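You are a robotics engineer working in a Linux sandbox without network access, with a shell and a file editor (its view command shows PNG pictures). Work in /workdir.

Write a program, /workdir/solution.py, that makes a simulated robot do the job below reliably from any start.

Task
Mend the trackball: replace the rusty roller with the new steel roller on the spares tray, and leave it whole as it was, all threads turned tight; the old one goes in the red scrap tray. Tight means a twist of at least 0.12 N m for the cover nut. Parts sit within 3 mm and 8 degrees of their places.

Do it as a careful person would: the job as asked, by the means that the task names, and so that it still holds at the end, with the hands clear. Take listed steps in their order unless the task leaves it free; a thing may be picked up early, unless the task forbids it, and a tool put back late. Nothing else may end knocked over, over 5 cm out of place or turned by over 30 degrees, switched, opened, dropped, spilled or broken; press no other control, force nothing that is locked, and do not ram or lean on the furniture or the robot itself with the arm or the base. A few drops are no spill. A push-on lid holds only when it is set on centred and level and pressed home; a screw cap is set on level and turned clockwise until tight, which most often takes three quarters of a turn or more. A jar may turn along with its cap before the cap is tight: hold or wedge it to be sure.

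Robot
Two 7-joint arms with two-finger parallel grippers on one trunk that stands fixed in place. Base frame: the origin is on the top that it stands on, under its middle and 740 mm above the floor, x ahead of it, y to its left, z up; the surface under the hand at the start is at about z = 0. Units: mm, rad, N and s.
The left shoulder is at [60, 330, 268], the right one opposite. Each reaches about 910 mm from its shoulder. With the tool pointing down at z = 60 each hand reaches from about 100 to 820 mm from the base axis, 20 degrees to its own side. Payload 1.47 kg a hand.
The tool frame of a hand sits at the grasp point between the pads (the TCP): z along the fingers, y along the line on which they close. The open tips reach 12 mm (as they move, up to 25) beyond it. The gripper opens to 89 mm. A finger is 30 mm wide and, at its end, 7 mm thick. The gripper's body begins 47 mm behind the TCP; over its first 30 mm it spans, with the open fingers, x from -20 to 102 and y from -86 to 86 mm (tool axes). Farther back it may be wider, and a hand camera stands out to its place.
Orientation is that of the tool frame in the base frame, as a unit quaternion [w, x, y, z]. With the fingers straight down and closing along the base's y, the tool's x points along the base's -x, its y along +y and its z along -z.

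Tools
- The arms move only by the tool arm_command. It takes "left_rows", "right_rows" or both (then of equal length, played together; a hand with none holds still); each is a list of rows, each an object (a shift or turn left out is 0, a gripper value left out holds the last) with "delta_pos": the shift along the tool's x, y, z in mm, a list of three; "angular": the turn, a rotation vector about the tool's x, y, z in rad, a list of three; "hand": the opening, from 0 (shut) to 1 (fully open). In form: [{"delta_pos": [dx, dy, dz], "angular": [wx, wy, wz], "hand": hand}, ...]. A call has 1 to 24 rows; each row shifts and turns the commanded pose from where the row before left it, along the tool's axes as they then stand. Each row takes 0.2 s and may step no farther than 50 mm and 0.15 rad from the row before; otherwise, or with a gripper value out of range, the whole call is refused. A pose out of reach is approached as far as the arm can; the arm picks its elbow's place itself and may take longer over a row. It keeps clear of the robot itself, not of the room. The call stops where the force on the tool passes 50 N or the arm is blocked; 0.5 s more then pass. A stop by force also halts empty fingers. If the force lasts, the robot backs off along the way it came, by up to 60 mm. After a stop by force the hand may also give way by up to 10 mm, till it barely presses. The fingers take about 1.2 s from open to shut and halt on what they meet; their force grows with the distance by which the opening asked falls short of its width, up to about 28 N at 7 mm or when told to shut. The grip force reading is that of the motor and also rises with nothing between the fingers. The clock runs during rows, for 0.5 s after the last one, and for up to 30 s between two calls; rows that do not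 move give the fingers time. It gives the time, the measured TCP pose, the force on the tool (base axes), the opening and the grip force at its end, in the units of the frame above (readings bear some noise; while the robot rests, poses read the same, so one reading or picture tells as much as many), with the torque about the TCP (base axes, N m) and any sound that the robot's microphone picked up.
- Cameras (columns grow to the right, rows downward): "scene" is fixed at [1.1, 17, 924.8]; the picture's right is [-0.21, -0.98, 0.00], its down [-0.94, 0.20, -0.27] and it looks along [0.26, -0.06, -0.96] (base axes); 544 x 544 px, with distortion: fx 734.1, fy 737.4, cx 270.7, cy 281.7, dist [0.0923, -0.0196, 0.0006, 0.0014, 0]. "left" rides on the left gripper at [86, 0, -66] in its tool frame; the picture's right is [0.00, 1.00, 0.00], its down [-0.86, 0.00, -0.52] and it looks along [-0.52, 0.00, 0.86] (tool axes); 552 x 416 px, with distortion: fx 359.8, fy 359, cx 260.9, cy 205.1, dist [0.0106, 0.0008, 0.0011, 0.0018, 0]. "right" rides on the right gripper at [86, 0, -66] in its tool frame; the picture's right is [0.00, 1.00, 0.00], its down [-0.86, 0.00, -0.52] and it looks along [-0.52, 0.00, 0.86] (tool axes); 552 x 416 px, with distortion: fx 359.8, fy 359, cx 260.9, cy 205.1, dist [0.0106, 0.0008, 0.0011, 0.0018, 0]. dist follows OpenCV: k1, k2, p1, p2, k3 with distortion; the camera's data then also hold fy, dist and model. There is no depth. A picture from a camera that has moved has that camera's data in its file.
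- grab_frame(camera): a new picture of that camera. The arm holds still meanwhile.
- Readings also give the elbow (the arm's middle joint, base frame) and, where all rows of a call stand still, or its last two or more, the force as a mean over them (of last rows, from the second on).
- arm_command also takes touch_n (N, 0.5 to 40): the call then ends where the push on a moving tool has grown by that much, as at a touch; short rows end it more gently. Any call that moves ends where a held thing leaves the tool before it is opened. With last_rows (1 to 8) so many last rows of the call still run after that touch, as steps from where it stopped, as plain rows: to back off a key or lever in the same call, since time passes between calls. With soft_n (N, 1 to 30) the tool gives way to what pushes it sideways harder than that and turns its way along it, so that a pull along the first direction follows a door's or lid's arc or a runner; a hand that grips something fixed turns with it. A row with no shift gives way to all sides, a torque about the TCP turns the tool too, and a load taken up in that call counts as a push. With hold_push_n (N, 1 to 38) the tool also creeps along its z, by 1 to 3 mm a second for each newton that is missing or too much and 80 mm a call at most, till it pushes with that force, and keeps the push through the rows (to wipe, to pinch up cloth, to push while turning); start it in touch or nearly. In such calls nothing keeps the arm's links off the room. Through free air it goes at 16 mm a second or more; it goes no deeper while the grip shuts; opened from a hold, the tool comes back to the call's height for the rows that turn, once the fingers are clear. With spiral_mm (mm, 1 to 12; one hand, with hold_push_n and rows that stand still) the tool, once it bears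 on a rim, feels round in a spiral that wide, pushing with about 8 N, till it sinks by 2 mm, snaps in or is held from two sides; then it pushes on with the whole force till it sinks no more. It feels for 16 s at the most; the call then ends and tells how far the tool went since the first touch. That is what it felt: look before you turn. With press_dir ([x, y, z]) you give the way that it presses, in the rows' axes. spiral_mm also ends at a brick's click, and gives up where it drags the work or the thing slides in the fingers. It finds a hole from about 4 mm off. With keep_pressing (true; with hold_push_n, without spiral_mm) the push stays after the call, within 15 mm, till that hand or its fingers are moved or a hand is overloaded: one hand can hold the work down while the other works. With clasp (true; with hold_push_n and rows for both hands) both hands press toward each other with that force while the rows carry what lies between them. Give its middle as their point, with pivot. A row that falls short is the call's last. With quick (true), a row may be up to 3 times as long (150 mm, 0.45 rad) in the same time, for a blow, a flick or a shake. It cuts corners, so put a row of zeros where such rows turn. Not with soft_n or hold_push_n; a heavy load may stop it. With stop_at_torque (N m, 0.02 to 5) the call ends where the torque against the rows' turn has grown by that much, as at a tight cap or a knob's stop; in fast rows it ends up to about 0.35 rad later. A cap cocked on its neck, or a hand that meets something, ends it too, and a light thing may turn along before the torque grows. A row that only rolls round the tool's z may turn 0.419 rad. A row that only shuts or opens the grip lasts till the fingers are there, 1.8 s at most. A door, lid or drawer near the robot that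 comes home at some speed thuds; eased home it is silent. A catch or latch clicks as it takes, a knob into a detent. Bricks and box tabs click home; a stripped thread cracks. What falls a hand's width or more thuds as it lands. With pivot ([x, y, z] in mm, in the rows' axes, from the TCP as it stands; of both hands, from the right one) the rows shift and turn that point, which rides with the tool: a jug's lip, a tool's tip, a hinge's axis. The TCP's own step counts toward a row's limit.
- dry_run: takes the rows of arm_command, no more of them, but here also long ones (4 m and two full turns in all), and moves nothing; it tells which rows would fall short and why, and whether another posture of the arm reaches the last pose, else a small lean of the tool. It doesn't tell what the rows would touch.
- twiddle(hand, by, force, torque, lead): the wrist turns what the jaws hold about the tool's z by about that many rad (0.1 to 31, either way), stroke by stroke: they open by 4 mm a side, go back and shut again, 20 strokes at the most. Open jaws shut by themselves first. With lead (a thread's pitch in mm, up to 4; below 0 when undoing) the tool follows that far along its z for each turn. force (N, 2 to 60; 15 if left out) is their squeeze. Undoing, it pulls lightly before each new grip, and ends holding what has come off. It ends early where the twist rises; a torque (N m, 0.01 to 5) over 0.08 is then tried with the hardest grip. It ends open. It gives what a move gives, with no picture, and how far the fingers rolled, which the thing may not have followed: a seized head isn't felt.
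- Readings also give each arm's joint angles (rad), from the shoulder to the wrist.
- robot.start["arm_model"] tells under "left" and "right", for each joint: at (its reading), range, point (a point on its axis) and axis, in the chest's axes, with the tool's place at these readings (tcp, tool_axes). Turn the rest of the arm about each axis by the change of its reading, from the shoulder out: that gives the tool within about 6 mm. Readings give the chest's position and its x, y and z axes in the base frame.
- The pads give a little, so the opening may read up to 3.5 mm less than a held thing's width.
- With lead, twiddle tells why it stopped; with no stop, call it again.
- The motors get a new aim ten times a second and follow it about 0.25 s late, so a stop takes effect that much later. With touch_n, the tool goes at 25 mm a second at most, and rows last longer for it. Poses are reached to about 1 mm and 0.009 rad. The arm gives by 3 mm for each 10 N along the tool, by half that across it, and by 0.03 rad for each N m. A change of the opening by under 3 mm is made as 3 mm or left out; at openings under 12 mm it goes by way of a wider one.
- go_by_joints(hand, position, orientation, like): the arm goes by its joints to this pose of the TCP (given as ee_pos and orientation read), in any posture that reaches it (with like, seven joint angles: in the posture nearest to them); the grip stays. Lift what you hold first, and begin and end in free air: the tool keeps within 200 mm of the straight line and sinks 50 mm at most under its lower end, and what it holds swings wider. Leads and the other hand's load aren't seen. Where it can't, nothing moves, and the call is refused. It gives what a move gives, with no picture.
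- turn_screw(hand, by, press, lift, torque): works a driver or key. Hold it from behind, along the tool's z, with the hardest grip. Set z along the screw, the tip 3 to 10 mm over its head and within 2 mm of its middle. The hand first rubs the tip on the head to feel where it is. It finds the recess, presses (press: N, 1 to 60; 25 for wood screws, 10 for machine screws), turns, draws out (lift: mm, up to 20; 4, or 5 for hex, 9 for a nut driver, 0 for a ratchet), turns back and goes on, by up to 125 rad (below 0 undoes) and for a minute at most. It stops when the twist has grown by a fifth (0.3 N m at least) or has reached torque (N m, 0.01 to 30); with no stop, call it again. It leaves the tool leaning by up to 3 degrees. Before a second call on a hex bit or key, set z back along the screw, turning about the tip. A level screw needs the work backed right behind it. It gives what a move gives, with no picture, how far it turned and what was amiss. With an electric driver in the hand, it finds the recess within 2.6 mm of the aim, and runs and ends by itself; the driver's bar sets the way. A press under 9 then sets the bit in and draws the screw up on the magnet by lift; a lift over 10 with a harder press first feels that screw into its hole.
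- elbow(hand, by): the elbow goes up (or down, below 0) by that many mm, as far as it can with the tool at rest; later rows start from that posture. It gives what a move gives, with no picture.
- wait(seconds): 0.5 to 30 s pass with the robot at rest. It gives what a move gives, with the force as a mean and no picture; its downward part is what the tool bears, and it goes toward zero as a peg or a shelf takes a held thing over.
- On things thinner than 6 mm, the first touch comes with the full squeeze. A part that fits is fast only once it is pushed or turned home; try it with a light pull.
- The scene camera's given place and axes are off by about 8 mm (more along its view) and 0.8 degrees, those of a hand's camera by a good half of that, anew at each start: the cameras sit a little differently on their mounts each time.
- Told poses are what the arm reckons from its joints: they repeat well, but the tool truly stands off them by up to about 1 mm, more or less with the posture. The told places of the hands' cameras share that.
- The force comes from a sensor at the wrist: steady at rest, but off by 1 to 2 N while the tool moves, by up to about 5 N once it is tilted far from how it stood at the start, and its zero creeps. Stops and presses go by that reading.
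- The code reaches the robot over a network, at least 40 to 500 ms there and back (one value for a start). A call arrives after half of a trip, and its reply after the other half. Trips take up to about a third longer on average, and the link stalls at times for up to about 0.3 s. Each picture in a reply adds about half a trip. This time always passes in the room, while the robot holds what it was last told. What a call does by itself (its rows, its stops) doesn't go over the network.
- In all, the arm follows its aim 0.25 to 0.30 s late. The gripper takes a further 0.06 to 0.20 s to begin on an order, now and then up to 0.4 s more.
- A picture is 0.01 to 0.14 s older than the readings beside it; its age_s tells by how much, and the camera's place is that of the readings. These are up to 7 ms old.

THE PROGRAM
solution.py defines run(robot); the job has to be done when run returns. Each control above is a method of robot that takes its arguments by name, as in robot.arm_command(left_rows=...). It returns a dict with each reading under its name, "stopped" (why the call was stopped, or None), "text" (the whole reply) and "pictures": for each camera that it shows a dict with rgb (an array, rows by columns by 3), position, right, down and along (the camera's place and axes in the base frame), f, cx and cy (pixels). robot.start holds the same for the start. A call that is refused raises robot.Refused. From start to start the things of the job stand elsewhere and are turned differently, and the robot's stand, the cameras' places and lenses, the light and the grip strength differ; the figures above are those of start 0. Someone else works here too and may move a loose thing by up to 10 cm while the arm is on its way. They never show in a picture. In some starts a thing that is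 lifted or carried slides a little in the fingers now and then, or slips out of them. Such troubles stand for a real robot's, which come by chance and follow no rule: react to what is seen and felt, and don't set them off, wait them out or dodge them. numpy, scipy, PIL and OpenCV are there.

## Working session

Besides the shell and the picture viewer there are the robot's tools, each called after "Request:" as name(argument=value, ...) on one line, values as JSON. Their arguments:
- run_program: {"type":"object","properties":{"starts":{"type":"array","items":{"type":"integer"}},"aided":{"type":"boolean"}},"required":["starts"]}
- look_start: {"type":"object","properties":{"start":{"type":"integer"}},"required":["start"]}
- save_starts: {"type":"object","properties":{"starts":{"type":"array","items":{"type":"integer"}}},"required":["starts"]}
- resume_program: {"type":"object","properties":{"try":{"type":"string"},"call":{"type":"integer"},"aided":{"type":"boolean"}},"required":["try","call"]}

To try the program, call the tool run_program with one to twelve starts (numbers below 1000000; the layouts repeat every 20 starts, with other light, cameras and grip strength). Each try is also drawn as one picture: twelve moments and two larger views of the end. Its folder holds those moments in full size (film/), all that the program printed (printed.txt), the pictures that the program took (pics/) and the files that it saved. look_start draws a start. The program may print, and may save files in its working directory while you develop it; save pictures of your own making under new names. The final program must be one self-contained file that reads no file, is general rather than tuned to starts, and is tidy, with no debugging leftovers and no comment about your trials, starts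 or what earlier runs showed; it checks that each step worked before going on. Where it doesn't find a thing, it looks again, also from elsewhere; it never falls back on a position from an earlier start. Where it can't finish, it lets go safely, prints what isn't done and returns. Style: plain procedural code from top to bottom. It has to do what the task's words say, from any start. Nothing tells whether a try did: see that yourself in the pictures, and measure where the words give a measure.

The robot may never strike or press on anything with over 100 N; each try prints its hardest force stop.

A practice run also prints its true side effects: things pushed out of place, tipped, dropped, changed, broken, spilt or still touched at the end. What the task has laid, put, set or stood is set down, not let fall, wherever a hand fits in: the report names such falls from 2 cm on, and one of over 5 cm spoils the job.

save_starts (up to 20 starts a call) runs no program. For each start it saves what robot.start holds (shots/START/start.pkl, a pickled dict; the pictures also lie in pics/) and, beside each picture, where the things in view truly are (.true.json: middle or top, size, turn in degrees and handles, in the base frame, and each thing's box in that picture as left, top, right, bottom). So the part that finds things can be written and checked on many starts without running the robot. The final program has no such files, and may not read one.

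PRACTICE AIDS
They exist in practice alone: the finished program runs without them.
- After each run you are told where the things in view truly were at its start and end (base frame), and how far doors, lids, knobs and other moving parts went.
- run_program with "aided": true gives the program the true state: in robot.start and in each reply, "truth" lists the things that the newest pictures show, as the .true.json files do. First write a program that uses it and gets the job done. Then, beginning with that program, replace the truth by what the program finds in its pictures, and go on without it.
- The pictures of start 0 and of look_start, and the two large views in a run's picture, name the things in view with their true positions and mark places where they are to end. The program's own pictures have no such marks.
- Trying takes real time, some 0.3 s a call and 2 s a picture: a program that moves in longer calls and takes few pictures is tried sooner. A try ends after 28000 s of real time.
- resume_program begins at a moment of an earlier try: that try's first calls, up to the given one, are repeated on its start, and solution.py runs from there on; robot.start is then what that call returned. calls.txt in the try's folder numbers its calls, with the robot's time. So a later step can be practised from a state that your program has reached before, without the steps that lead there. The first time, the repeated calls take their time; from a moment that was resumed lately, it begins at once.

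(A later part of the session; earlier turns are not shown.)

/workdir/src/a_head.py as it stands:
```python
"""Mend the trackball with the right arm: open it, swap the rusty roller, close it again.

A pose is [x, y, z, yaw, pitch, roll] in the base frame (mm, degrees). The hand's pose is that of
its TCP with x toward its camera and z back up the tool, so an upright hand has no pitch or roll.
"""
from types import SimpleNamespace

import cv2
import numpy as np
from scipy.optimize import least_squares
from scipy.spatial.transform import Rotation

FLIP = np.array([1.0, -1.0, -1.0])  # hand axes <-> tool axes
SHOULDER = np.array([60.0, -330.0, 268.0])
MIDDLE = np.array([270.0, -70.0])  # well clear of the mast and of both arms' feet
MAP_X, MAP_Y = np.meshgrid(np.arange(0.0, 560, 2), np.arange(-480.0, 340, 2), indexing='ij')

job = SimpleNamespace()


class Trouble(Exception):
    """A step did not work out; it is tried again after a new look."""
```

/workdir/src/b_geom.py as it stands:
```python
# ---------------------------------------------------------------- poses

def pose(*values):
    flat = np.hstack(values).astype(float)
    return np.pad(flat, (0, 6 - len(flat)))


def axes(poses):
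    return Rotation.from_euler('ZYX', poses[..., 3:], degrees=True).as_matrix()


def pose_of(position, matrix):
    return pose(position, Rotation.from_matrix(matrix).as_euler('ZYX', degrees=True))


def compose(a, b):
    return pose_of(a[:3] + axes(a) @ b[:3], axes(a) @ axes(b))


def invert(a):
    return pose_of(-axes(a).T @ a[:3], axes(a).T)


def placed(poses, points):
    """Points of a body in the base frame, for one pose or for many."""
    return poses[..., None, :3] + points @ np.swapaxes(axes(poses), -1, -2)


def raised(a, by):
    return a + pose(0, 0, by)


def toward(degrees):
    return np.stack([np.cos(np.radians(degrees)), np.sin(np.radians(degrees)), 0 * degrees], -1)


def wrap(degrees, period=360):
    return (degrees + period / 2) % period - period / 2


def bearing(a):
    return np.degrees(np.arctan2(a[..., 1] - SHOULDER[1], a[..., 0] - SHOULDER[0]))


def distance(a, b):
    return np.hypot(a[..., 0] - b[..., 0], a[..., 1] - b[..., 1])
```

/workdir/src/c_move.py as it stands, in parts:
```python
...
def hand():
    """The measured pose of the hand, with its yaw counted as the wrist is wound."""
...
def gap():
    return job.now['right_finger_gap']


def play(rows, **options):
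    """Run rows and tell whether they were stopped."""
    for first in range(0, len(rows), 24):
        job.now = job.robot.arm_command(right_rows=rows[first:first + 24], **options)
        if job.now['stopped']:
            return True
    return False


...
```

View /tmp/m.png

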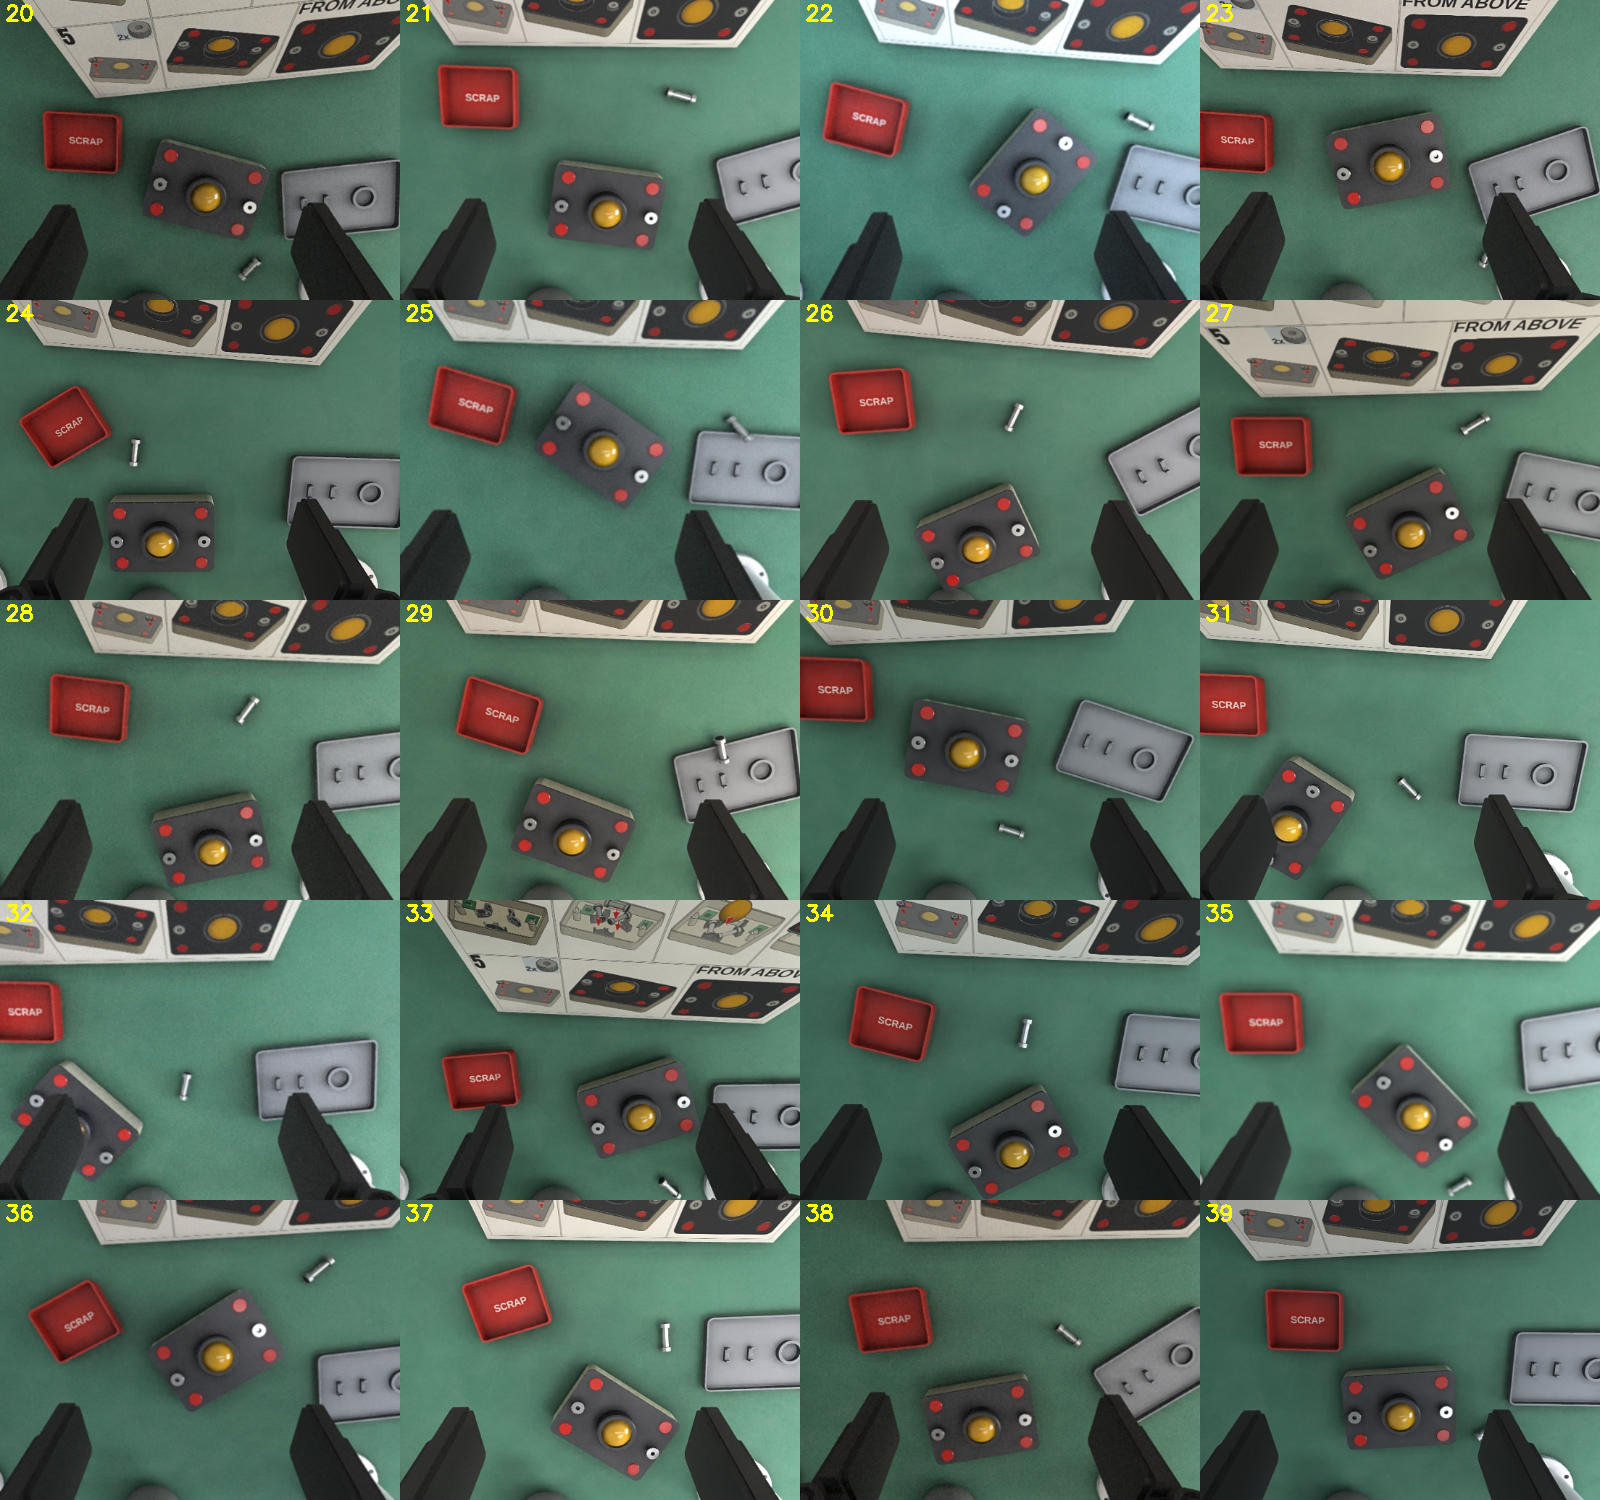

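```bash
cd /workdir && python - <<'E'
import pickle, glob, numpy as np, cv2
ims=[]
for d in ['018_start25','018_start29','018_start22','019_start33','019_start35','019_start38']:
    S=pickle.load(open('runs/'+d+'/shots.pkl','rb'))
    for x in S:
        if x['tag'] in('r0','r1'):
            p=x['pic']; im=cv2.resize(p['rgb'][95:255,170:370],None,fx=2,fy=2,interpolation=cv2.INTER_CUBIC); cv2.putText(im,d[-2:]+x['tag'],(5,20),0,0.7,(255,255,0),2); ims.append(im)
cv2.imwrite('/tmp/m.png', np.vstack([np.hstack(ims[i:i+4]) for i in range(0,12,4)])[...,::-1])
print(p['position'],p['right'],p['down'],p['along'])
E
ls runs/009_start0/*.pkl runs/010*/*.pkl runs/011*/*.pkl runs/013*/*.pkl runs/015*/*.pkl | tr '\n' ' '
```

```text
[ 341.4 -142.8  169.8] [ 0.9727 -0.2323 -0.003 ] [-0.2153 -0.9064  0.3635] [-0.0872 -0.3529 -0.9316]
runs/009_start0/ball_grip.pkl runs/009_start0/ball_hover.pkl runs/009_start0/ball_up.pkl runs/009_start0/balldown.pkl runs/009_start0/ballleft.pkl runs/009_start0/cal0.pkl runs/009_start0/cal1.pkl runs/009_start0/cal2.pkl runs/009_start0/cal3.pkl runs/009_start0/cal4.pkl runs/009_start0/cover_grip.pkl runs/009_start0/cover_hover.pkl runs/009_start0/cover_up.pkl runs/009_start0/coverdown.pkl runs/009_start0/coverleft.pkl runs/009_start0/in0.pkl runs/009_start0/in1.pkl runs/009_start0/in2.pkl runs/009_start0/in3.pkl runs/009_start0/nut0down.pkl runs/009_start0/nut0hover.pkl runs/009_start0/nut0left.pkl runs/009_start0/nut0off.pkl runs/009_start0/nut1down.pkl runs/009_start0/nut1hover.pkl runs/009_start0/nut1left.pkl runs/009_start0/nut1off.pkl runs/010_start0/n_grip.pkl runs/010_start0/n_hover.pkl runs/010_start0/n_low.pkl runs/010_start0/n_up.pkl runs/010_start0/r_grip.pkl runs/010_start0/r_hover.pkl runs/010_start0/r_low.pkl runs/010_start0/r_up.pkl runs/010_start0/r_up2.pkl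 runs/010_start0/scrapdown.pkl runs/010_start0/scrapleft.pkl runs/011_start0/i_-1_0.pkl runs/011_start0/i_-2_0.pkl runs/011_start0/i_-3_0.pkl runs/011_start0/i_0_-3.pkl runs/011_start0/i_0_0.pkl runs/011_start0/i_0_3.pkl runs/011_start0/i_1_0.pkl runs/011_start0/i_2_0.pkl runs/011_start0/i_3_0.pkl runs/011_start0/i_hover.pkl runs/011_start0/i_left.pkl runs/011_start0/s_grip.pkl runs/011_start0/s_hover.pkl runs/011_start0/s_low.pkl runs/011_start0/s_up.pkl runs/011_start0/stagedown.pkl runs/011_start0/stageleft.pkl runs/013_start0/b_hover.pkl runs/013_start0/b_left.pkl runs/013_start0/k_0_-1.5.pkl runs/013_start0/k_0_0.pkl runs/013_start0/k_0_3.pkl runs/013_start0/k_1.5_0.pkl runs/013_start0/k_3_0.pkl runs/013_start0/k_grip.pkl runs/013_start0/k_hover.pkl runs/013_start0/k_left.pkl runs/013_start0/k_near.pkl runs/013_start0/k_over.pkl runs/013_start0/n_grip.pkl runs/013_start0/n_hover.pkl runs/013_start0/n_near.pkl runs/013_start0/n_over.pkl runs/013_start0/n_touch.pkl runs/015_start0/end.pkl runs/015_start0/off.pkl runs/015_start0/top.pkl runs/015_start2/end.pkl runs/015_start2/off.pkl runs/015_start2/top.pkl runs/015_start3/end.pkl runs/015_start3/off.pkl runs/015_start3/top.pkl runs/015_start5/noton.pkl runs/015_start5/off.pkl runs/015_start5/top.pkl 
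```

View /tmp/m.png

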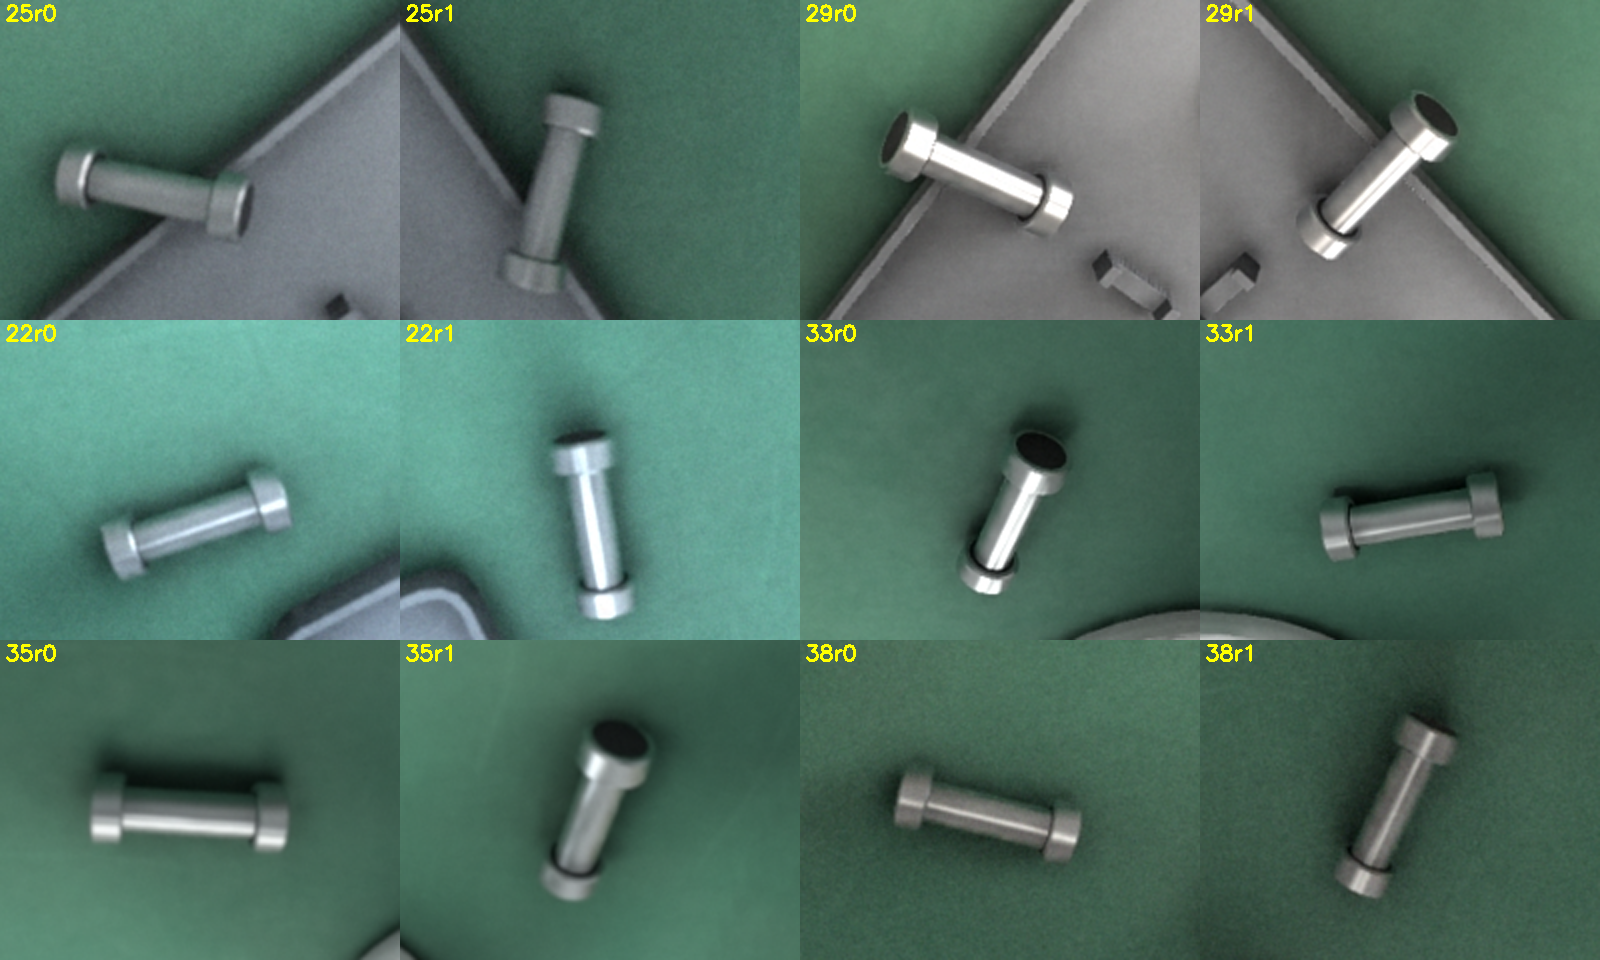

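```bash
cd /workdir && python - <<'E'
import pickle, glob, numpy as np, cv2
ims=[]
for f in ['009_start0/in0','009_start0/in2','010_start0/r_hover','010_start0/r_up2','011_start0/s_up','011_start0/i_hover','013_start0/k_over','013_start0/k_near','013_start0/n_over','009_start0/ball_up','010_start0/scrapleft','011_start0/i_left']:
    x=pickle.load(open('runs/'+f+'.pkl','rb'))
    im=x['pic']['rgb'].copy(); cv2.putText(im,f[-12:],(5,20),0,0.7,(255,255,0),2); ims.append(im)
cv2.imwrite('/tmp/m.png', np.vstack([np.hstack(ims[i:i+3]) for i in range(0,12,3)])[...,::-1])
print(x.keys(), x['pose'])
E
```

```text
dict_keys(['pic', 'truth', 'pose', 'r']) (array([ 269.6, -104.3,   74.9]), array([[ 0.27578151,  0.96121357,  0.00360906],
       [ 0.96121357, -0.27576353, -0.0047901 ],
       [-0.00360906,  0.0047901 , -0.99998201]]))
```

View /tmp/m.png

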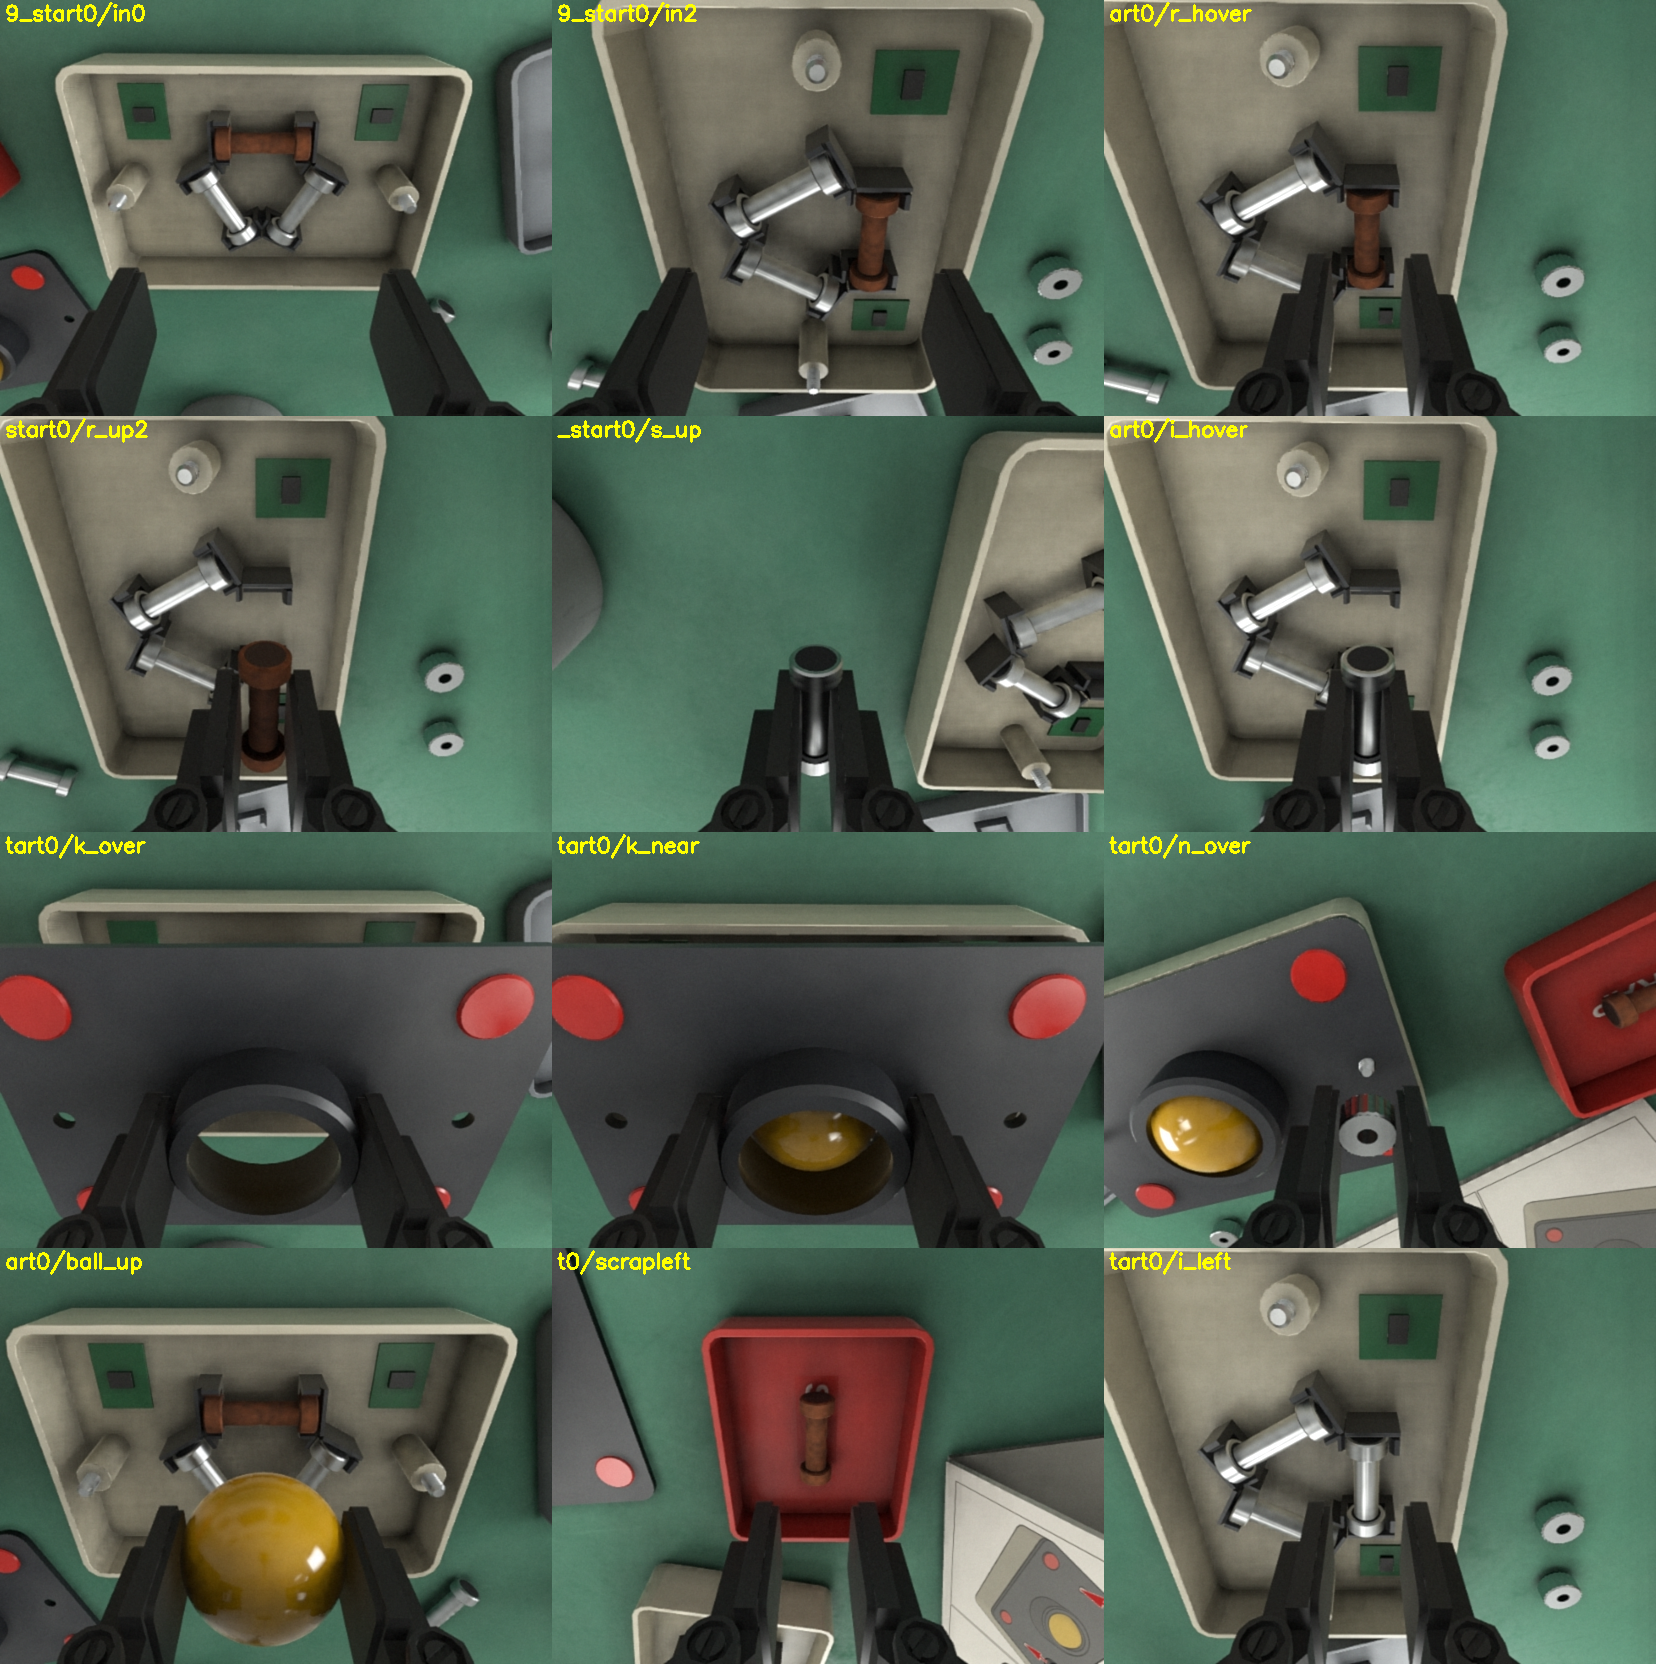

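```bash
cd /workdir && cat > src/d_see.py <<'E'
# ---------------------------------------------------------------- seeing

def look():
    """A new picture, undistorted and smoothed, with the camera's pose and the fingers' cover."""
    shot = job.robot.grab_frame(camera='right')['pictures']['right']
    lens = np.array([[shot['f'], 0, shot['cx']], [0, shot['fy'], shot['cy']], [0, 0, 1]])
    rgb = cv2.undistort(shot['rgb'].astype(np.float32) + 6, lens, np.array(shot['dist']))
    seen = cv2.erode((rgb.min(-1) > 5).astype(np.float32), np.ones((3, 3)))
    if job.balance is None:
        mat = rgb[rgb[..., 1] > 1.15 * rgb[..., 0]]
        job.balance = np.float32(MAT_RGB / np.median(mat / mat.mean(-1, keepdims=True), 0))
    rgb = cv2.GaussianBlur(rgb, (0, 0), 0.8) * job.balance
    told = pose_of(shot['position'], np.array([shot['right'], shot['down'], shot['along']]).T)
    view = SimpleNamespace(rgb=np.dstack([rgb, seen]), lens=lens, told=told, clear=seen.copy())
    for side in (-1, 1):
        finger = np.array([[x, side * (gap() / 2 + out), z] for x in (-17, 17) for out, z in
                           ((-1, -tip_reach() - 2), (10, -tip_reach() - 2), (-1, 40), (44, 40))])
        outline = cv2.convexHull(np.int32(pixels(view, in_camera(view, placed(hand(), finger)))))
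        cv2.fillConvexPoly(view.clear, outline, 0)
    return view


def in_camera(view, points):
    camera = compose(view.told, job.mount)
    return (points - camera[:3]) @ axes(camera)


def pixels(view, points):
    return (points / np.maximum(points[..., 2:], 1)) @ view.lens[:2].T


def sample(image, places):
    return cv2.remap(image, np.float32(places), None, cv2.INTER_LINEAR)


def likeness(rgb, colour):
    """How near colours are to a hue, from 0 to 1; colour is (red share, blue share, tolerance)."""
    share = rgb[..., [0, 2]] / (rgb[..., :3].sum(-1, keepdims=True) + 1)
    return 1 / (1 + (((share - colour[..., :2]) ** 2).sum(-1) / colour[..., 2] ** 2) ** 2)


E
cat > dev/data.py <<'E'
import pickle, glob, sys, time
import numpy as np
np.set_printoptions(precision=2, suppress=True, linewidth=200)
def load_src(g, parts='a_head b_geom c_move d_see'):
    exec(compile(''.join(open(f'/workdir/src/{p}.py').read() for p in parts.split()), 'src', 'exec'), g)
def shots():
    return {int(d.split('start')[1]): {x['tag']: x for x in pickle.load(open(d + '/shots.pkl', 'rb'))} for d in sorted(glob.glob('/workdir/runs/018_*') + glob.glob('/workdir/runs/019_*'))}
E
python - <<'E'
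import sys; sys.path.insert(0,'/workdir/dev')
from data import *
import cv2
from scipy.spatial.transform import Rotation
D=shots()
def proj(p,P):
    R=np.array([p['right'],p['down'],p['along']]); c=(np.array(P,float)-p['position'])@R.T
    return c[:,:2]/c[:,2:]*[p['f'],p['fy']]+[p['cx'],p['cy']]
for s,S in D.items():
    rgb=S['s0']['pic']['rgb'].astype(float)+6
    mat=rgb[rgb[...,1]>1.15*rgb[...,0]]
    m=np.median(mat/mat.mean(-1,keepdims=True),0)
    x=S['c1']; T={t['name']:t for t in x['truth']}; c=T['trackball cover']; a=np.radians(c['yaw']); R=np.array([[np.cos(a),-np.sin(a)],[np.sin(a),np.cos(a)]])
    rgb=cv2.blur(x['pic']['rgb'].astype(np.float32)+6,(5,5))
    def col(P):
        P=np.array(P,float); P[:,:2]=P[:,:2]@R.T+c['centre'][:2]; u=np.int32(proj(x['pic'],P)); u=np.clip(u,0,[551,415]); v=rgb[u[:,1],u[:,0]]*np.array([0.76,1.22,1.02])/m; return np.median(v/v.sum(-1,keepdims=True),0)[[0,2]]
    print(s,m,len(mat),'plate',col([[45,25,38],[-45,25,38],[0,45,38],[0,-45,38]]),'dots',col([[64,42,39],[-64,42,39],[64,-42,39],[-64,-42,39]]),'ball',col([[0,0,60],[8,0,60],[-8,0,60],[0,8,60],[0,-8,60]]))
E
```

```text
20 [0.81 1.2  0.99] 151160 plate [0.32 0.34] dots [0.58 0.2 ] ball [0.46 0.15]
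21 [0.81 1.19 1.01] 162637 plate [0.31 0.35] dots [0.59 0.2 ] ball [0.46 0.16]
22 [0.73 1.18 1.09] 179720 plate [0.31 0.34] dots [0.52 0.24] ball [0.46 0.15]
23 [0.82 1.18 1.  ] 138649 plate [0.31 0.34] dots [0.54 0.22] ball [0.44 0.18]
24 [0.81 1.19 1.  ] 163896 plate [0.31 0.35] dots [0.6  0.19] ball [0.46 0.16]
25 [0.78 1.19 1.03] 163074 plate [0.31 0.34] dots [0.54 0.22] ball [0.46 0.16]
26 [0.83 1.18 0.99] 168327 plate [0.31 0.35] dots [0.56 0.21] ball [0.46 0.15]
27 [0.82 1.2  0.98] 145028 plate [0.31 0.35] dots [0.55 0.22] ball [0.46 0.15]
28 [0.81 1.2  0.99] 167403 plate [0.31 0.35] dots [0.57 0.21] ball [0.43 0.19]
29 [0.83 1.19 0.97] 170095 plate [0.31 0.35] dots [0.59 0.2 ] ball [0.45 0.16]
30 [0.79 1.2  1.01] 157003 plate [0.31 0.34] dots [0.58 0.2 ] ball [0.42 0.22]
31 [0.81 1.19 1.  ] 150945 plate [0.31 0.35] dots [0.58 0.2 ] ball [0.46 0.15]
32 [0.79 1.18 1.02] 141318 plate [0.31 0.35] dots [0.57 0.21] ball [0.46 0.15]
33 [0.79 1.2  1.01] 152189 plate [0.31 0.35] dots [0.37 0.32] ball [0.47 0.15]
34 [0.77 1.2  1.03] 171115 plate [0.31 0.35] dots [0.57 0.21] ball [0.46 0.15]
35 [0.79 1.2  1.02] 162718 plate [0.31 0.35] dots [0.54 0.23] ball [0.46 0.15]
36 [0.79 1.18 1.02] 165747 plate [0.31 0.34] dots [0.54 0.22] ball [0.46 0.15]
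37 [0.81 1.19 1.  ] 171388 plate [0.31 0.34] dots [0.56 0.21] ball [0.46 0.15]
38 [0.82 1.19 0.99] 170415 plate [0.31 0.34] dots [0.57 0.21] ball [0.45 0.16]
39 [0.78 1.19 1.03] 161443 plate [0.31 0.35] dots [0.57 0.21] ball [0.47 0.15]
```

```bash
cd /workdir && python - <<'E'
s=open('src/a_head.py').read()
s=s.replace("\njob = ", """
MAT_RGB = np.array([0.79, 1.19, 1.02])
# Hues as (red share, blue share, tolerance).
GREEN, BOARD, RED = np.array([[0.255, 0.34, 0.05], [0.24, 0.29, 0.07], [0.58, 0.21, 0.17]])
YELLOW, RUST, STEEL = np.array([[0.47, 0.15, 0.1], [0.5, 0.21, 0.1], [0.325, 0.34, 0.045]])
ANY = np.array([0.33, 0.33, 9.0])

job = """)
open('src/a_head.py','w').write(s)
s=open('src/c_move.py').read()
s=s.replace('''def play(rows''','''def tip_reach():
    """How far the fingertips stand beyond the TCP at the present opening."""
    return np.interp(gap(), [27, 40, 61, 71, 89], [26, 25.1, 21.8, 19, 13])


def play(rows''')
open('src/c_move.py','w').write(s)
E
cat > src/e_shapes.py <<'E'
# ---------------------------------------------------------------- shapes
# A shape is a table of outline points: place, tangent, facing, hue within, and bulge. A point
# with a bulge stands for the silhouette of a round body of that radius. It is in sight when its
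# facing is turned to the camera.

def outline(places, tangents, hue, facing=np.zeros(3), bulge=0.0):
    count = len(places)
    columns = [np.broadcast_to(c, (count, 3)) for c in (places, tangents, facing, hue)]
    return np.float32(np.column_stack(columns + [np.full(count, bulge)]))


def circle(centre, radius, hue, count=16):
    angles = np.arange(count) * 360 / count
    return outline(centre + radius * toward(angles), toward(angles + 90), hue, [0, 0, 1])


def rectangle(centre, length, width, hue, corner=2.0, count=8):
    sides = []
    for angle, out, half in ((0, length, width), (90, width, length),
                             (180, length, width), (270, width, length)):
        along = np.linspace(-1, 1, count)[:, None] * (half / 2 - corner) * toward(angle + 90)
        sides.append(outline(centre + out / 2 * toward(angle) + along, toward(angle + 90), hue))
    return np.vstack(sides)


def sphere(radius, hue):
    return outline(np.zeros((32, 3)), toward(np.arange(32) * 11.25), hue, bulge=radius)


def dumbbell(hue):
    """A roller along x: the sides of its shaft and flanges, and the flanges' rims."""
    parts = []
    spokes = toward(np.arange(10) * 36.0)[:, [2, 0, 1]]
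    rims = np.cross([1, 0, 0], spokes)
    for end in (-1, 1):
        for places, radius in ((np.linspace(-12, 12, 7), 5), ([-20, -17.5, 17.5, 20], 8)):
            parts.append(outline(np.outer(places, [1, 0, 0]), [end, 0, 0], hue, bulge=radius))
        for x in (22, 15.5):
            parts.append(outline(8 * spokes + [end * x, 0, 0], rims, ANY, spokes))
        parts.append(outline(7 * spokes + [end * 22, 0, 0], rims, ANY, [end, 0, 0]))
    return np.vstack(parts)


DOTS = np.array([[x, y, 39.0] for x in (-64, 64) for y in (-42, 42)])
COVER = np.vstack([circle(dot, 10, RED) for dot in DOTS])
NUT = np.vstack([circle([0, 0, 6], 9, STEEL, 24), circle([0, 0, 6], 3, ANY, 12)])
BALL = sphere(25.5, YELLOW)
NEW_ROLLER, OLD_ROLLER = dumbbell(STEEL), dumbbell(RUST)
SCRAP_TRAY = rectangle([0, 0, 24], 110, 90, RED, 10)


def match(shape, views, poses, reach, masked=True):
    """How well a shape's outline lies on edges in the views, from 0 to 1, for each pose."""
    total, counted = 0, 0
    for view in views:
        turn = np.float32(np.swapaxes(axes(poses), 1, 2) @ axes(compose(view.told, job.mount)))
        places = np.float32(in_camera(view, poses[:, None, :3])) + shape[:, :3] @ turn
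        outward = np.cross(places, shape[:, 3:6] @ turn)
        outward /= np.linalg.norm(outward, axis=-1, keepdims=True) + 1e-6
        away = np.linalg.norm(places, axis=-1, keepdims=True)
        bulge = shape[:, 12:] * (1 + (shape[:, 12:] / away) ** 2 / 2)
        across = np.maximum(reach, away / view.lens[0, 0])
        inner, outer = (pixels(view, places + outward * (bulge + side * across)) for side in (-1, 1))
        within, without = sample(view.rgb, inner), sample(view.rgb, outer)
        sighted = within[..., 3] * without[..., 3] * ((places * (shape[:, 6:9] @ turn)).sum(-1) <= 0)
        if masked:
            sighted *= sample(view.clear, outer)
        step = within[..., :3] - without[..., :3]
        step -= 0.6 * step.mean(-1, keepdims=True)
        edge = np.linalg.norm(step, axis=-1) / (within[..., 1] + without[..., 1] + 60)
        worth = edge / (edge + 0.08) * (0.25 + 0.75 * likeness(within, shape[:, 9:12]))
        total, counted = total + (worth * sighted).sum(1), counted + sighted.sum(1)
    return total / np.maximum(counted, 0.4 * len(shape))


def settle(shape, views, start, spread, masked=True):
    """The best pose of a shape within about spread of a start, and its match."""
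    chance = np.random.default_rng(0)
    spread = pose(spread) + 1e-3
    mean, scatter = np.zeros(6), np.eye(6)
    for reach in np.geomspace(np.clip(spread[0] / 2, 1, 4), 0.15, 14):
        tries = chance.multivariate_normal(mean, scatter, 400)
        worth = match(shape, views, start + tries * spread, reach, masked)
        best = tries[np.argsort(0.002 * (tries ** 2).sum(1) - worth)[:40]]
        scatter = 0.3 * scatter + 0.7 * (best - mean).T @ (best - mean) / 40
        mean = best.mean(0)
    found = start + mean * spread
    return found, match(shape, views, found[None], 0.7, masked)[0]


E
cat > /tmp/t1.py <<'E'
import sys; sys.path.insert(0,'/workdir/dev')
from data import *
load_src(globals(),'a_head b_geom c_move d_see e_shapes')
exec(open('/workdir/dev/fake.py').read())
D=shots()
for s,S in list(D.items())[:20]:
    reset(); fake(S['s0'])
    T=truth(S['c1'],'trackball cover'); T[2]=0
    out=[]
    for tag in ('c0','c1','c2','c3'):
        v=fake(S[tag]); t0=time.time()
        p,q=settle(COVER,[v],T,[6,6,4,4,1,1]); dt=time.time()-t0
        out.append(f'{(p-T)[:4]} {q:.2f}')
    print(s,*out,round(dt,2))
E
cat > dev/fake.py <<'E'
def reset():
    job.balance=None; job.mount=pose(0)
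def fake(x):
    class R:
        def grab_frame(self, camera): return dict(pictures=dict(right=x['pic']))
    job.robot=R()
    if 'hand' in x: h, g = x['hand'], x['gap']
    else: h, g = pose_of(x['pose'][0], x['pose'][1]*FLIP), x['r']['right_finger_gap'] if x.get('r') else 89
    qx,qy,qz,qw=Rotation.from_matrix(axes(h)*FLIP).as_quat()
    job.now={'right_orientation':[qw,qx,qy,qz],'right_ee_pos':h[:3],'right_finger_gap':g,'right_joint angles':[0]*7}
    return look()
def truth(x,name,k=0):
    t=[t for t in x['truth'] if t['name']==name][k]
    return pose(t['centre'],t['yaw'])
def draw(view,shape,p,img=None,scale=2,col=(255,255,0)):
    if img is None: img=cv2.resize(np.uint8(np.clip(view.rgb[...,:3],0,255)),None,fx=scale,fy=scale,interpolation=cv2.INTER_CUBIC)
    turn=axes(p).T@axes(compose(view.told,job.mount))
    pl=in_camera(view,p[:3])+shape[:,:3]@turn
    o=np.cross(pl,shape[:,3:6]@turn); o/=np.linalg.norm(o,axis=-1,keepdims=True)
    away=np.linalg.norm(pl,axis=-1,keepdims=True)
    u=pixels(view,pl+o*shape[:,12:]*(1+(shape[:,12:]/away)**2/2))[(pl*(shape[:,6:9]@turn)).sum(-1)<=0]
    for a in u:
        if np.abs(a).max()<5000: cv2.circle(img,tuple(np.int32(((a+0.5)*scale-0.5)*16).tolist()),18,col,-1,cv2.LINE_AA,4)
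    return img
def sheet(ims,cols,out='/tmp/m.png'):
    ims=list(ims)
    while len(ims)%cols: ims.append(ims[0]*0)
    cv2.imwrite(out,np.vstack([np.hstack(ims[i:i+cols]) for i in range(0,len(ims),cols)])[...,::-1])
E
sed -i 's/^def toward(degrees):/def toward(degrees):/; s/    return np.stack(\[np.cos(np.radians(degrees)), np.sin(np.radians(degrees)), 0 \* degrees\], -1)/    angle = np.radians(degrees)\n    return np.stack([np.cos(angle), np.sin(angle), 0 * angle], -1)/' src/b_geom.py; python /tmp/t1.py
```

```text
20 [-0.5  -1.39  2.88  0.26] 0.77 [-2.15  2.51  4.23  0.47] 0.73 [-1.94  2.61  3.48  0.58] 0.68 [0.81 0.44 3.96 0.7 ] 0.77 0.1
21 [ 4.15 -0.04 -2.77 -0.53] 0.77 [ 2.69 -1.74 -0.97 -0.1 ] 0.73 [-0.19 -1.4  -2.28 -0.3 ] 0.65 [-0.47  0.03 -1.21 -0.  ] 0.78 0.11
22 [7.42 1.42 1.45 0.06] 0.78 [ 2.6  -6.41  0.26 -0.63] 0.66 [-4.28 -2.55 -2.26  0.1 ] 0.69 [-1.31  5.81  0.43 -0.57] 0.78 0.11
23 [-3.71 -1.33 -1.67 -0.76] 0.78 [-1.66  6.73 -0.32 -1.04] 0.71 [ 5.86  3.99  0.56 -0.85] 0.71 [ 5.86 -4.3   0.17 -0.84] 0.78 0.11
24 [ 6.2   6.59 -7.02 -0.2 ] 0.78 [ 5.07 -3.05 -4.77  0.4 ] 0.76 [-2.53 -3.54 -8.3  -0.11] 0.67 [-8.01  3.58 -5.74  0.45] 0.77 0.11
25 [-2.83 -6.49  3.78 -0.91] 0.77 [-6.81  5.09  5.37 -0.65] 0.68 [-0.33  9.83  4.26 -0.69] 0.68 [ 8.49  1.41  4.85 -0.55] 0.78 0.1
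26 [-1.86 -0.48  0.9  -0.07] 0.78 [-0.39  3.47  2.69 -0.21] 0.74 [ 2.27 -0.13  2.59 -0.21] 0.72 [ 2.57 -4.19  3.24  0.01] 0.77 0.11
27 [-6.67 -3.25  4.04  0.76] 0.77 [-6.26  5.43  4.85  0.36] 0.69 [-0.43  3.14  5.28  0.6 ] 0.71 [ 3.5  -4.17  6.12  0.55] 0.77 0.1
28 [-1.23  0.32 -0.05  0.31] 0.77 [0.73 3.08 1.77 0.39] 0.72 [ 2.36 -0.72  1.24  0.21] 0.69 [ 1.03 -4.11  2.09  0.54] 0.77 0.1
29 [-4.27 -2.99  0.44 -0.49] 0.78 [-3.28  3.5   0.75  0.17] 0.76 [ 1.39  2.97  1.69 -0.04] 0.64 [ 1.83 -2.23 -0.07  0.11] 0.78 0.1
30 [-1.8   1.35 -2.77  0.24] 0.78 [ 0.32  3.64 -0.74  0.51] 0.73 [ 1.44  0.53 -1.29  0.53] 0.67 [-1.25 -2.72 -1.1   0.62] 0.79 0.1
31 [-0.62 -8.65 -0.89  0.3 ] 0.78 [-6.36 -2.84 -1.37 -0.44] 0.74 [-2.75  3.13 -0.8   0.03] 0.70 [ 7.71 -0.96 -0.32 -0.21] 0.79 0.1
32 [-1.89 -5.69 -2.14 -0.34] 0.78 [-5.22 -1.77 -3.8   0.32] 0.71 [-3.59  3.83 -2.18  0.12] 0.70 [ 1.62  2.2  -3.41  0.06] 0.76 0.1
33 [11.92  5.16 -7.96  0.12] 0.77 [ 9.44 -8.34 -5.75 -0.23] 0.70 [-1.83 -9.44 -9.94 -0.11] 0.71 [-7.59  2.53 -5.46  0.04] 0.78 0.1
34 [-8.55  1.01  9.5  -0.05] 0.79 [-3.03 10.05 10.33 -0.31] 0.72 [ 2.07  1.32 11.92 -0.17] 0.72 [ 2.88 -7.23 11.31 -0.12] 0.78 0.1
35 [-5.39  0.74  3.84  0.35] 0.77 [1.18 3.48 3.03 0.93] 0.67 [ 3.1  -2.43  4.93  0.69] 0.69 [-0.9  -6.37  2.9   0.81] 0.77 0.1
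36 [-2.02  1.91  1.01  0.58] 0.77 [0.03 0.7  0.68 0.05] 0.64 [-0.67 -2.09  0.3   0.28] 0.69 [-1.87 -2.65  1.3   0.06] 0.78 0.1
37 [ 3.73 -3.7   1.99 -0.81] 0.78 [-1.6  -1.41  2.96 -0.14] 0.74 [-2.48  2.48  1.35 -0.31] 0.68 [ 1.01  3.59  1.51 -0.21] 0.79 0.1
38 [-1.06  4.67 -6.01 -0.21] 0.76 [ 1.46  3.25 -4.03 -0.12] 0.72 [ 1.17  0.26 -4.91 -0.31] 0.69 [-3.25 -0.92 -4.26  0.07] 0.76 0.09
39 [ 1.57 -5.25  2.78 -0.19] 0.78 [-6.29 -0.94  4.28 -0.24] 0.71 [-6.24  5.08  1.82 -0.14] 0.69 [ 2.99  4.15  4.17 -0.03] 0.78 0.1
```

```bash
cd /workdir && cat > /tmp/t2.py <<'E'
import sys; sys.path.insert(0,'/workdir/dev')
from data import *
load_src(globals(),'a_head b_geom c_move d_see e_shapes')
exec(open('/workdir/dev/fake.py').read())
D=shots(); OBS={}
ims=[]
for s,S in D.items():
    reset(); fake(S['s0'])
    T=truth(S['c1'],'trackball cover'); T[2]=0
    obs=[]
    for tag in ('c0','c1','c2','c3','s0','s1','s2','s3'):
        v=fake(S[tag])
        p,q=settle(COVER,[v],T,[8,8,6,4,1,1])
        for k,d in enumerate(placed(p,DOTS)):
            c,qq=settle(circle([0,0,0],10,RED,40),[v],pose(d),[1.5,1.5,4])
            u=pixels(v,in_camera(v,c[:3]))
            ok=qq>0.55 and 20<u[0]<530 and 20<u[1]<396 and v.clear[int(u[1])-14:int(u[1])+14,int(u[0])-14:int(u[0])+14].min()>0
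            if ok: obs.append((tag,k,u,v.told,v.lens,c[2]-d[2]))
        if s in(33,25) and tag[0]=='c': ims.append(draw(v,COVER,p,scale=1.4))
    OBS[s]=(T,obs)
pickle.dump(OBS,open('/tmp/obs.pkl','wb')); sheet(ims,2)
E
python /tmp/t2.py; cat > /tmp/t3.py <<'E'
import sys; sys.path.insert(0,'/workdir/dev')
from data import *
load_src(globals(),'a_head b_geom c_move d_see e_shapes')
OBS=pickle.load(open('/tmp/obs.pkl','rb'))
def res(x,T,obs,geo):
    dots=np.array([[a*geo[0],b*geo[1],geo[2]] for a in (-1,1) for b in (-1,1)])
    W=placed(T+pose(x[6:10]),dots); r=[]
    for tag,k,u,told,lens,_ in obs:
        cam=compose(told,x[:6]); c=(W[k]-cam[:3])@axes(cam)
        r.append((c/c[2])@lens[:2].T-u)
    return np.ravel(r)
G=[]
for s,(T,obs) in OBS.items():
    f=least_squares(lambda x:np.r_[res(x,T,obs,[x[10],x[11],39]),x[8]*1],np.r_[np.zeros(10),64,42])
    r=f.fun[:-1].reshape(-1,2)
    print(s,len(obs),f.x,'rms',np.sqrt((r**2).mean()).round(2)); G.append(f.x)
print(np.mean(G,0),np.std(G,0))
E
python /tmp/t3.py
```

```text
20 25 [-0.99 -0.08  1.76  0.26  0.62  0.25 -0.66  0.7   0.07  0.44 64.01 43.02] rms 0.17
21 27 [-1.31  0.38 -4.65  0.02  0.1   0.22  1.23 -0.62 -0.29 -0.3  64.16 43.17] rms 0.21
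22 25 [-4.77 -3.94 -4.83  0.3   0.52  0.31  1.58  0.43  0.01 -0.21 64.03 42.97] rms 0.16
23 26 [ 1.88  3.82  0.11 -0.44  0.32 -0.32  1.27  0.52  0.45 -0.39 63.76 42.9 ] rms 0.32
24 23 [ -1.27   0.72 -10.78  -0.12  -0.53   0.64  -0.74   1.55   0.17  -0.11  64.    43.1 ] rms 0.15
25 26 [ 6.06 -3.5   2.95 -0.15  0.52 -0.57  0.43  1.35 -0.39 -0.43 64.06 43.07] rms 0.21
26 24 [-0.06  1.35  1.64  0.12 -0.1  -0.1   0.6  -0.66 -0.04 -0.33 63.92 43.03] rms 0.21
27 26 [ 3.13  3.08  5.63  0.24 -0.06  0.2  -2.12 -0.38  0.12  0.28 63.78 42.87] rms 0.24
28 26 [-0.84  0.61  0.74 -0.11 -0.05 -0.26  0.43 -0.64  0.05  0.34 63.84 42.93] rms 0.17
29 22 [ 0.07  1.24  0.87 -0.36  0.36 -0.45 -1.   -0.27 -0.18  0.33 63.99 43.02] rms 0.21
30 26 [-2.19  0.12 -2.28  0.09  0.3  -0.62 -0.88  0.5  -0.28  0.42 64.07 43.05] rms 0.17
31 21 [ 5.89  2.42 -1.71  0.19  0.07 -0.14  0.67 -2.53  0.03 -0.19 64.05 43.01] rms 0.2
32 21 [ 3.72  3.59 -3.65  0.17  0.12  0.24 -1.5  -0.56 -0.22 -0.06 64.1  43.05] rms 0.19
33 25 [ -6.97  -2.51 -12.57   0.32  -0.13   0.12   2.02  -0.98   0.03  -0.46  64.02  43.04] rms 0.18
34 24 [-1.78  2.23 11.54 -0.29  0.21  0.17 -1.36  0.56 -0.18  0.13 63.99 42.98] rms 0.13
35 26 [-0.93  0.14  4.1   0.28 -0.33 -0.48 -0.69 -1.48 -0.45  0.29 64.02 43.07] rms 0.28
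36 26 [ 0.18 -1.63 -0.9  -0.16 -0.35 -0.55 -1.23 -0.4  -0.16  0.29 64.03 43.05] rms 0.17
37 25 [ 0.05 -0.31 -0.69 -0.06  0.65  0.51  0.67  0.13  0.6  -0.12 63.84 42.87] rms 0.43
38 24 [-2.21  1.82 -5.95 -0.63 -0.06 -0.28 -1.25  1.73 -0.08  0.28 63.94 43.01] rms 0.17
39 26 [ 4.91 -2.93  0.03  0.2   0.16  0.11 -1.07  0.51 -0.13 -0.37 64.04 43.03] rms 0.2
[ 0.13  0.33 -0.93 -0.01  0.12 -0.05 -0.18 -0.03 -0.04 -0.01 63.98 43.01] [3.26 2.22 5.28 0.27 0.32 0.37 1.16 1.01 0.25 0.31 0.1  0.07]
```

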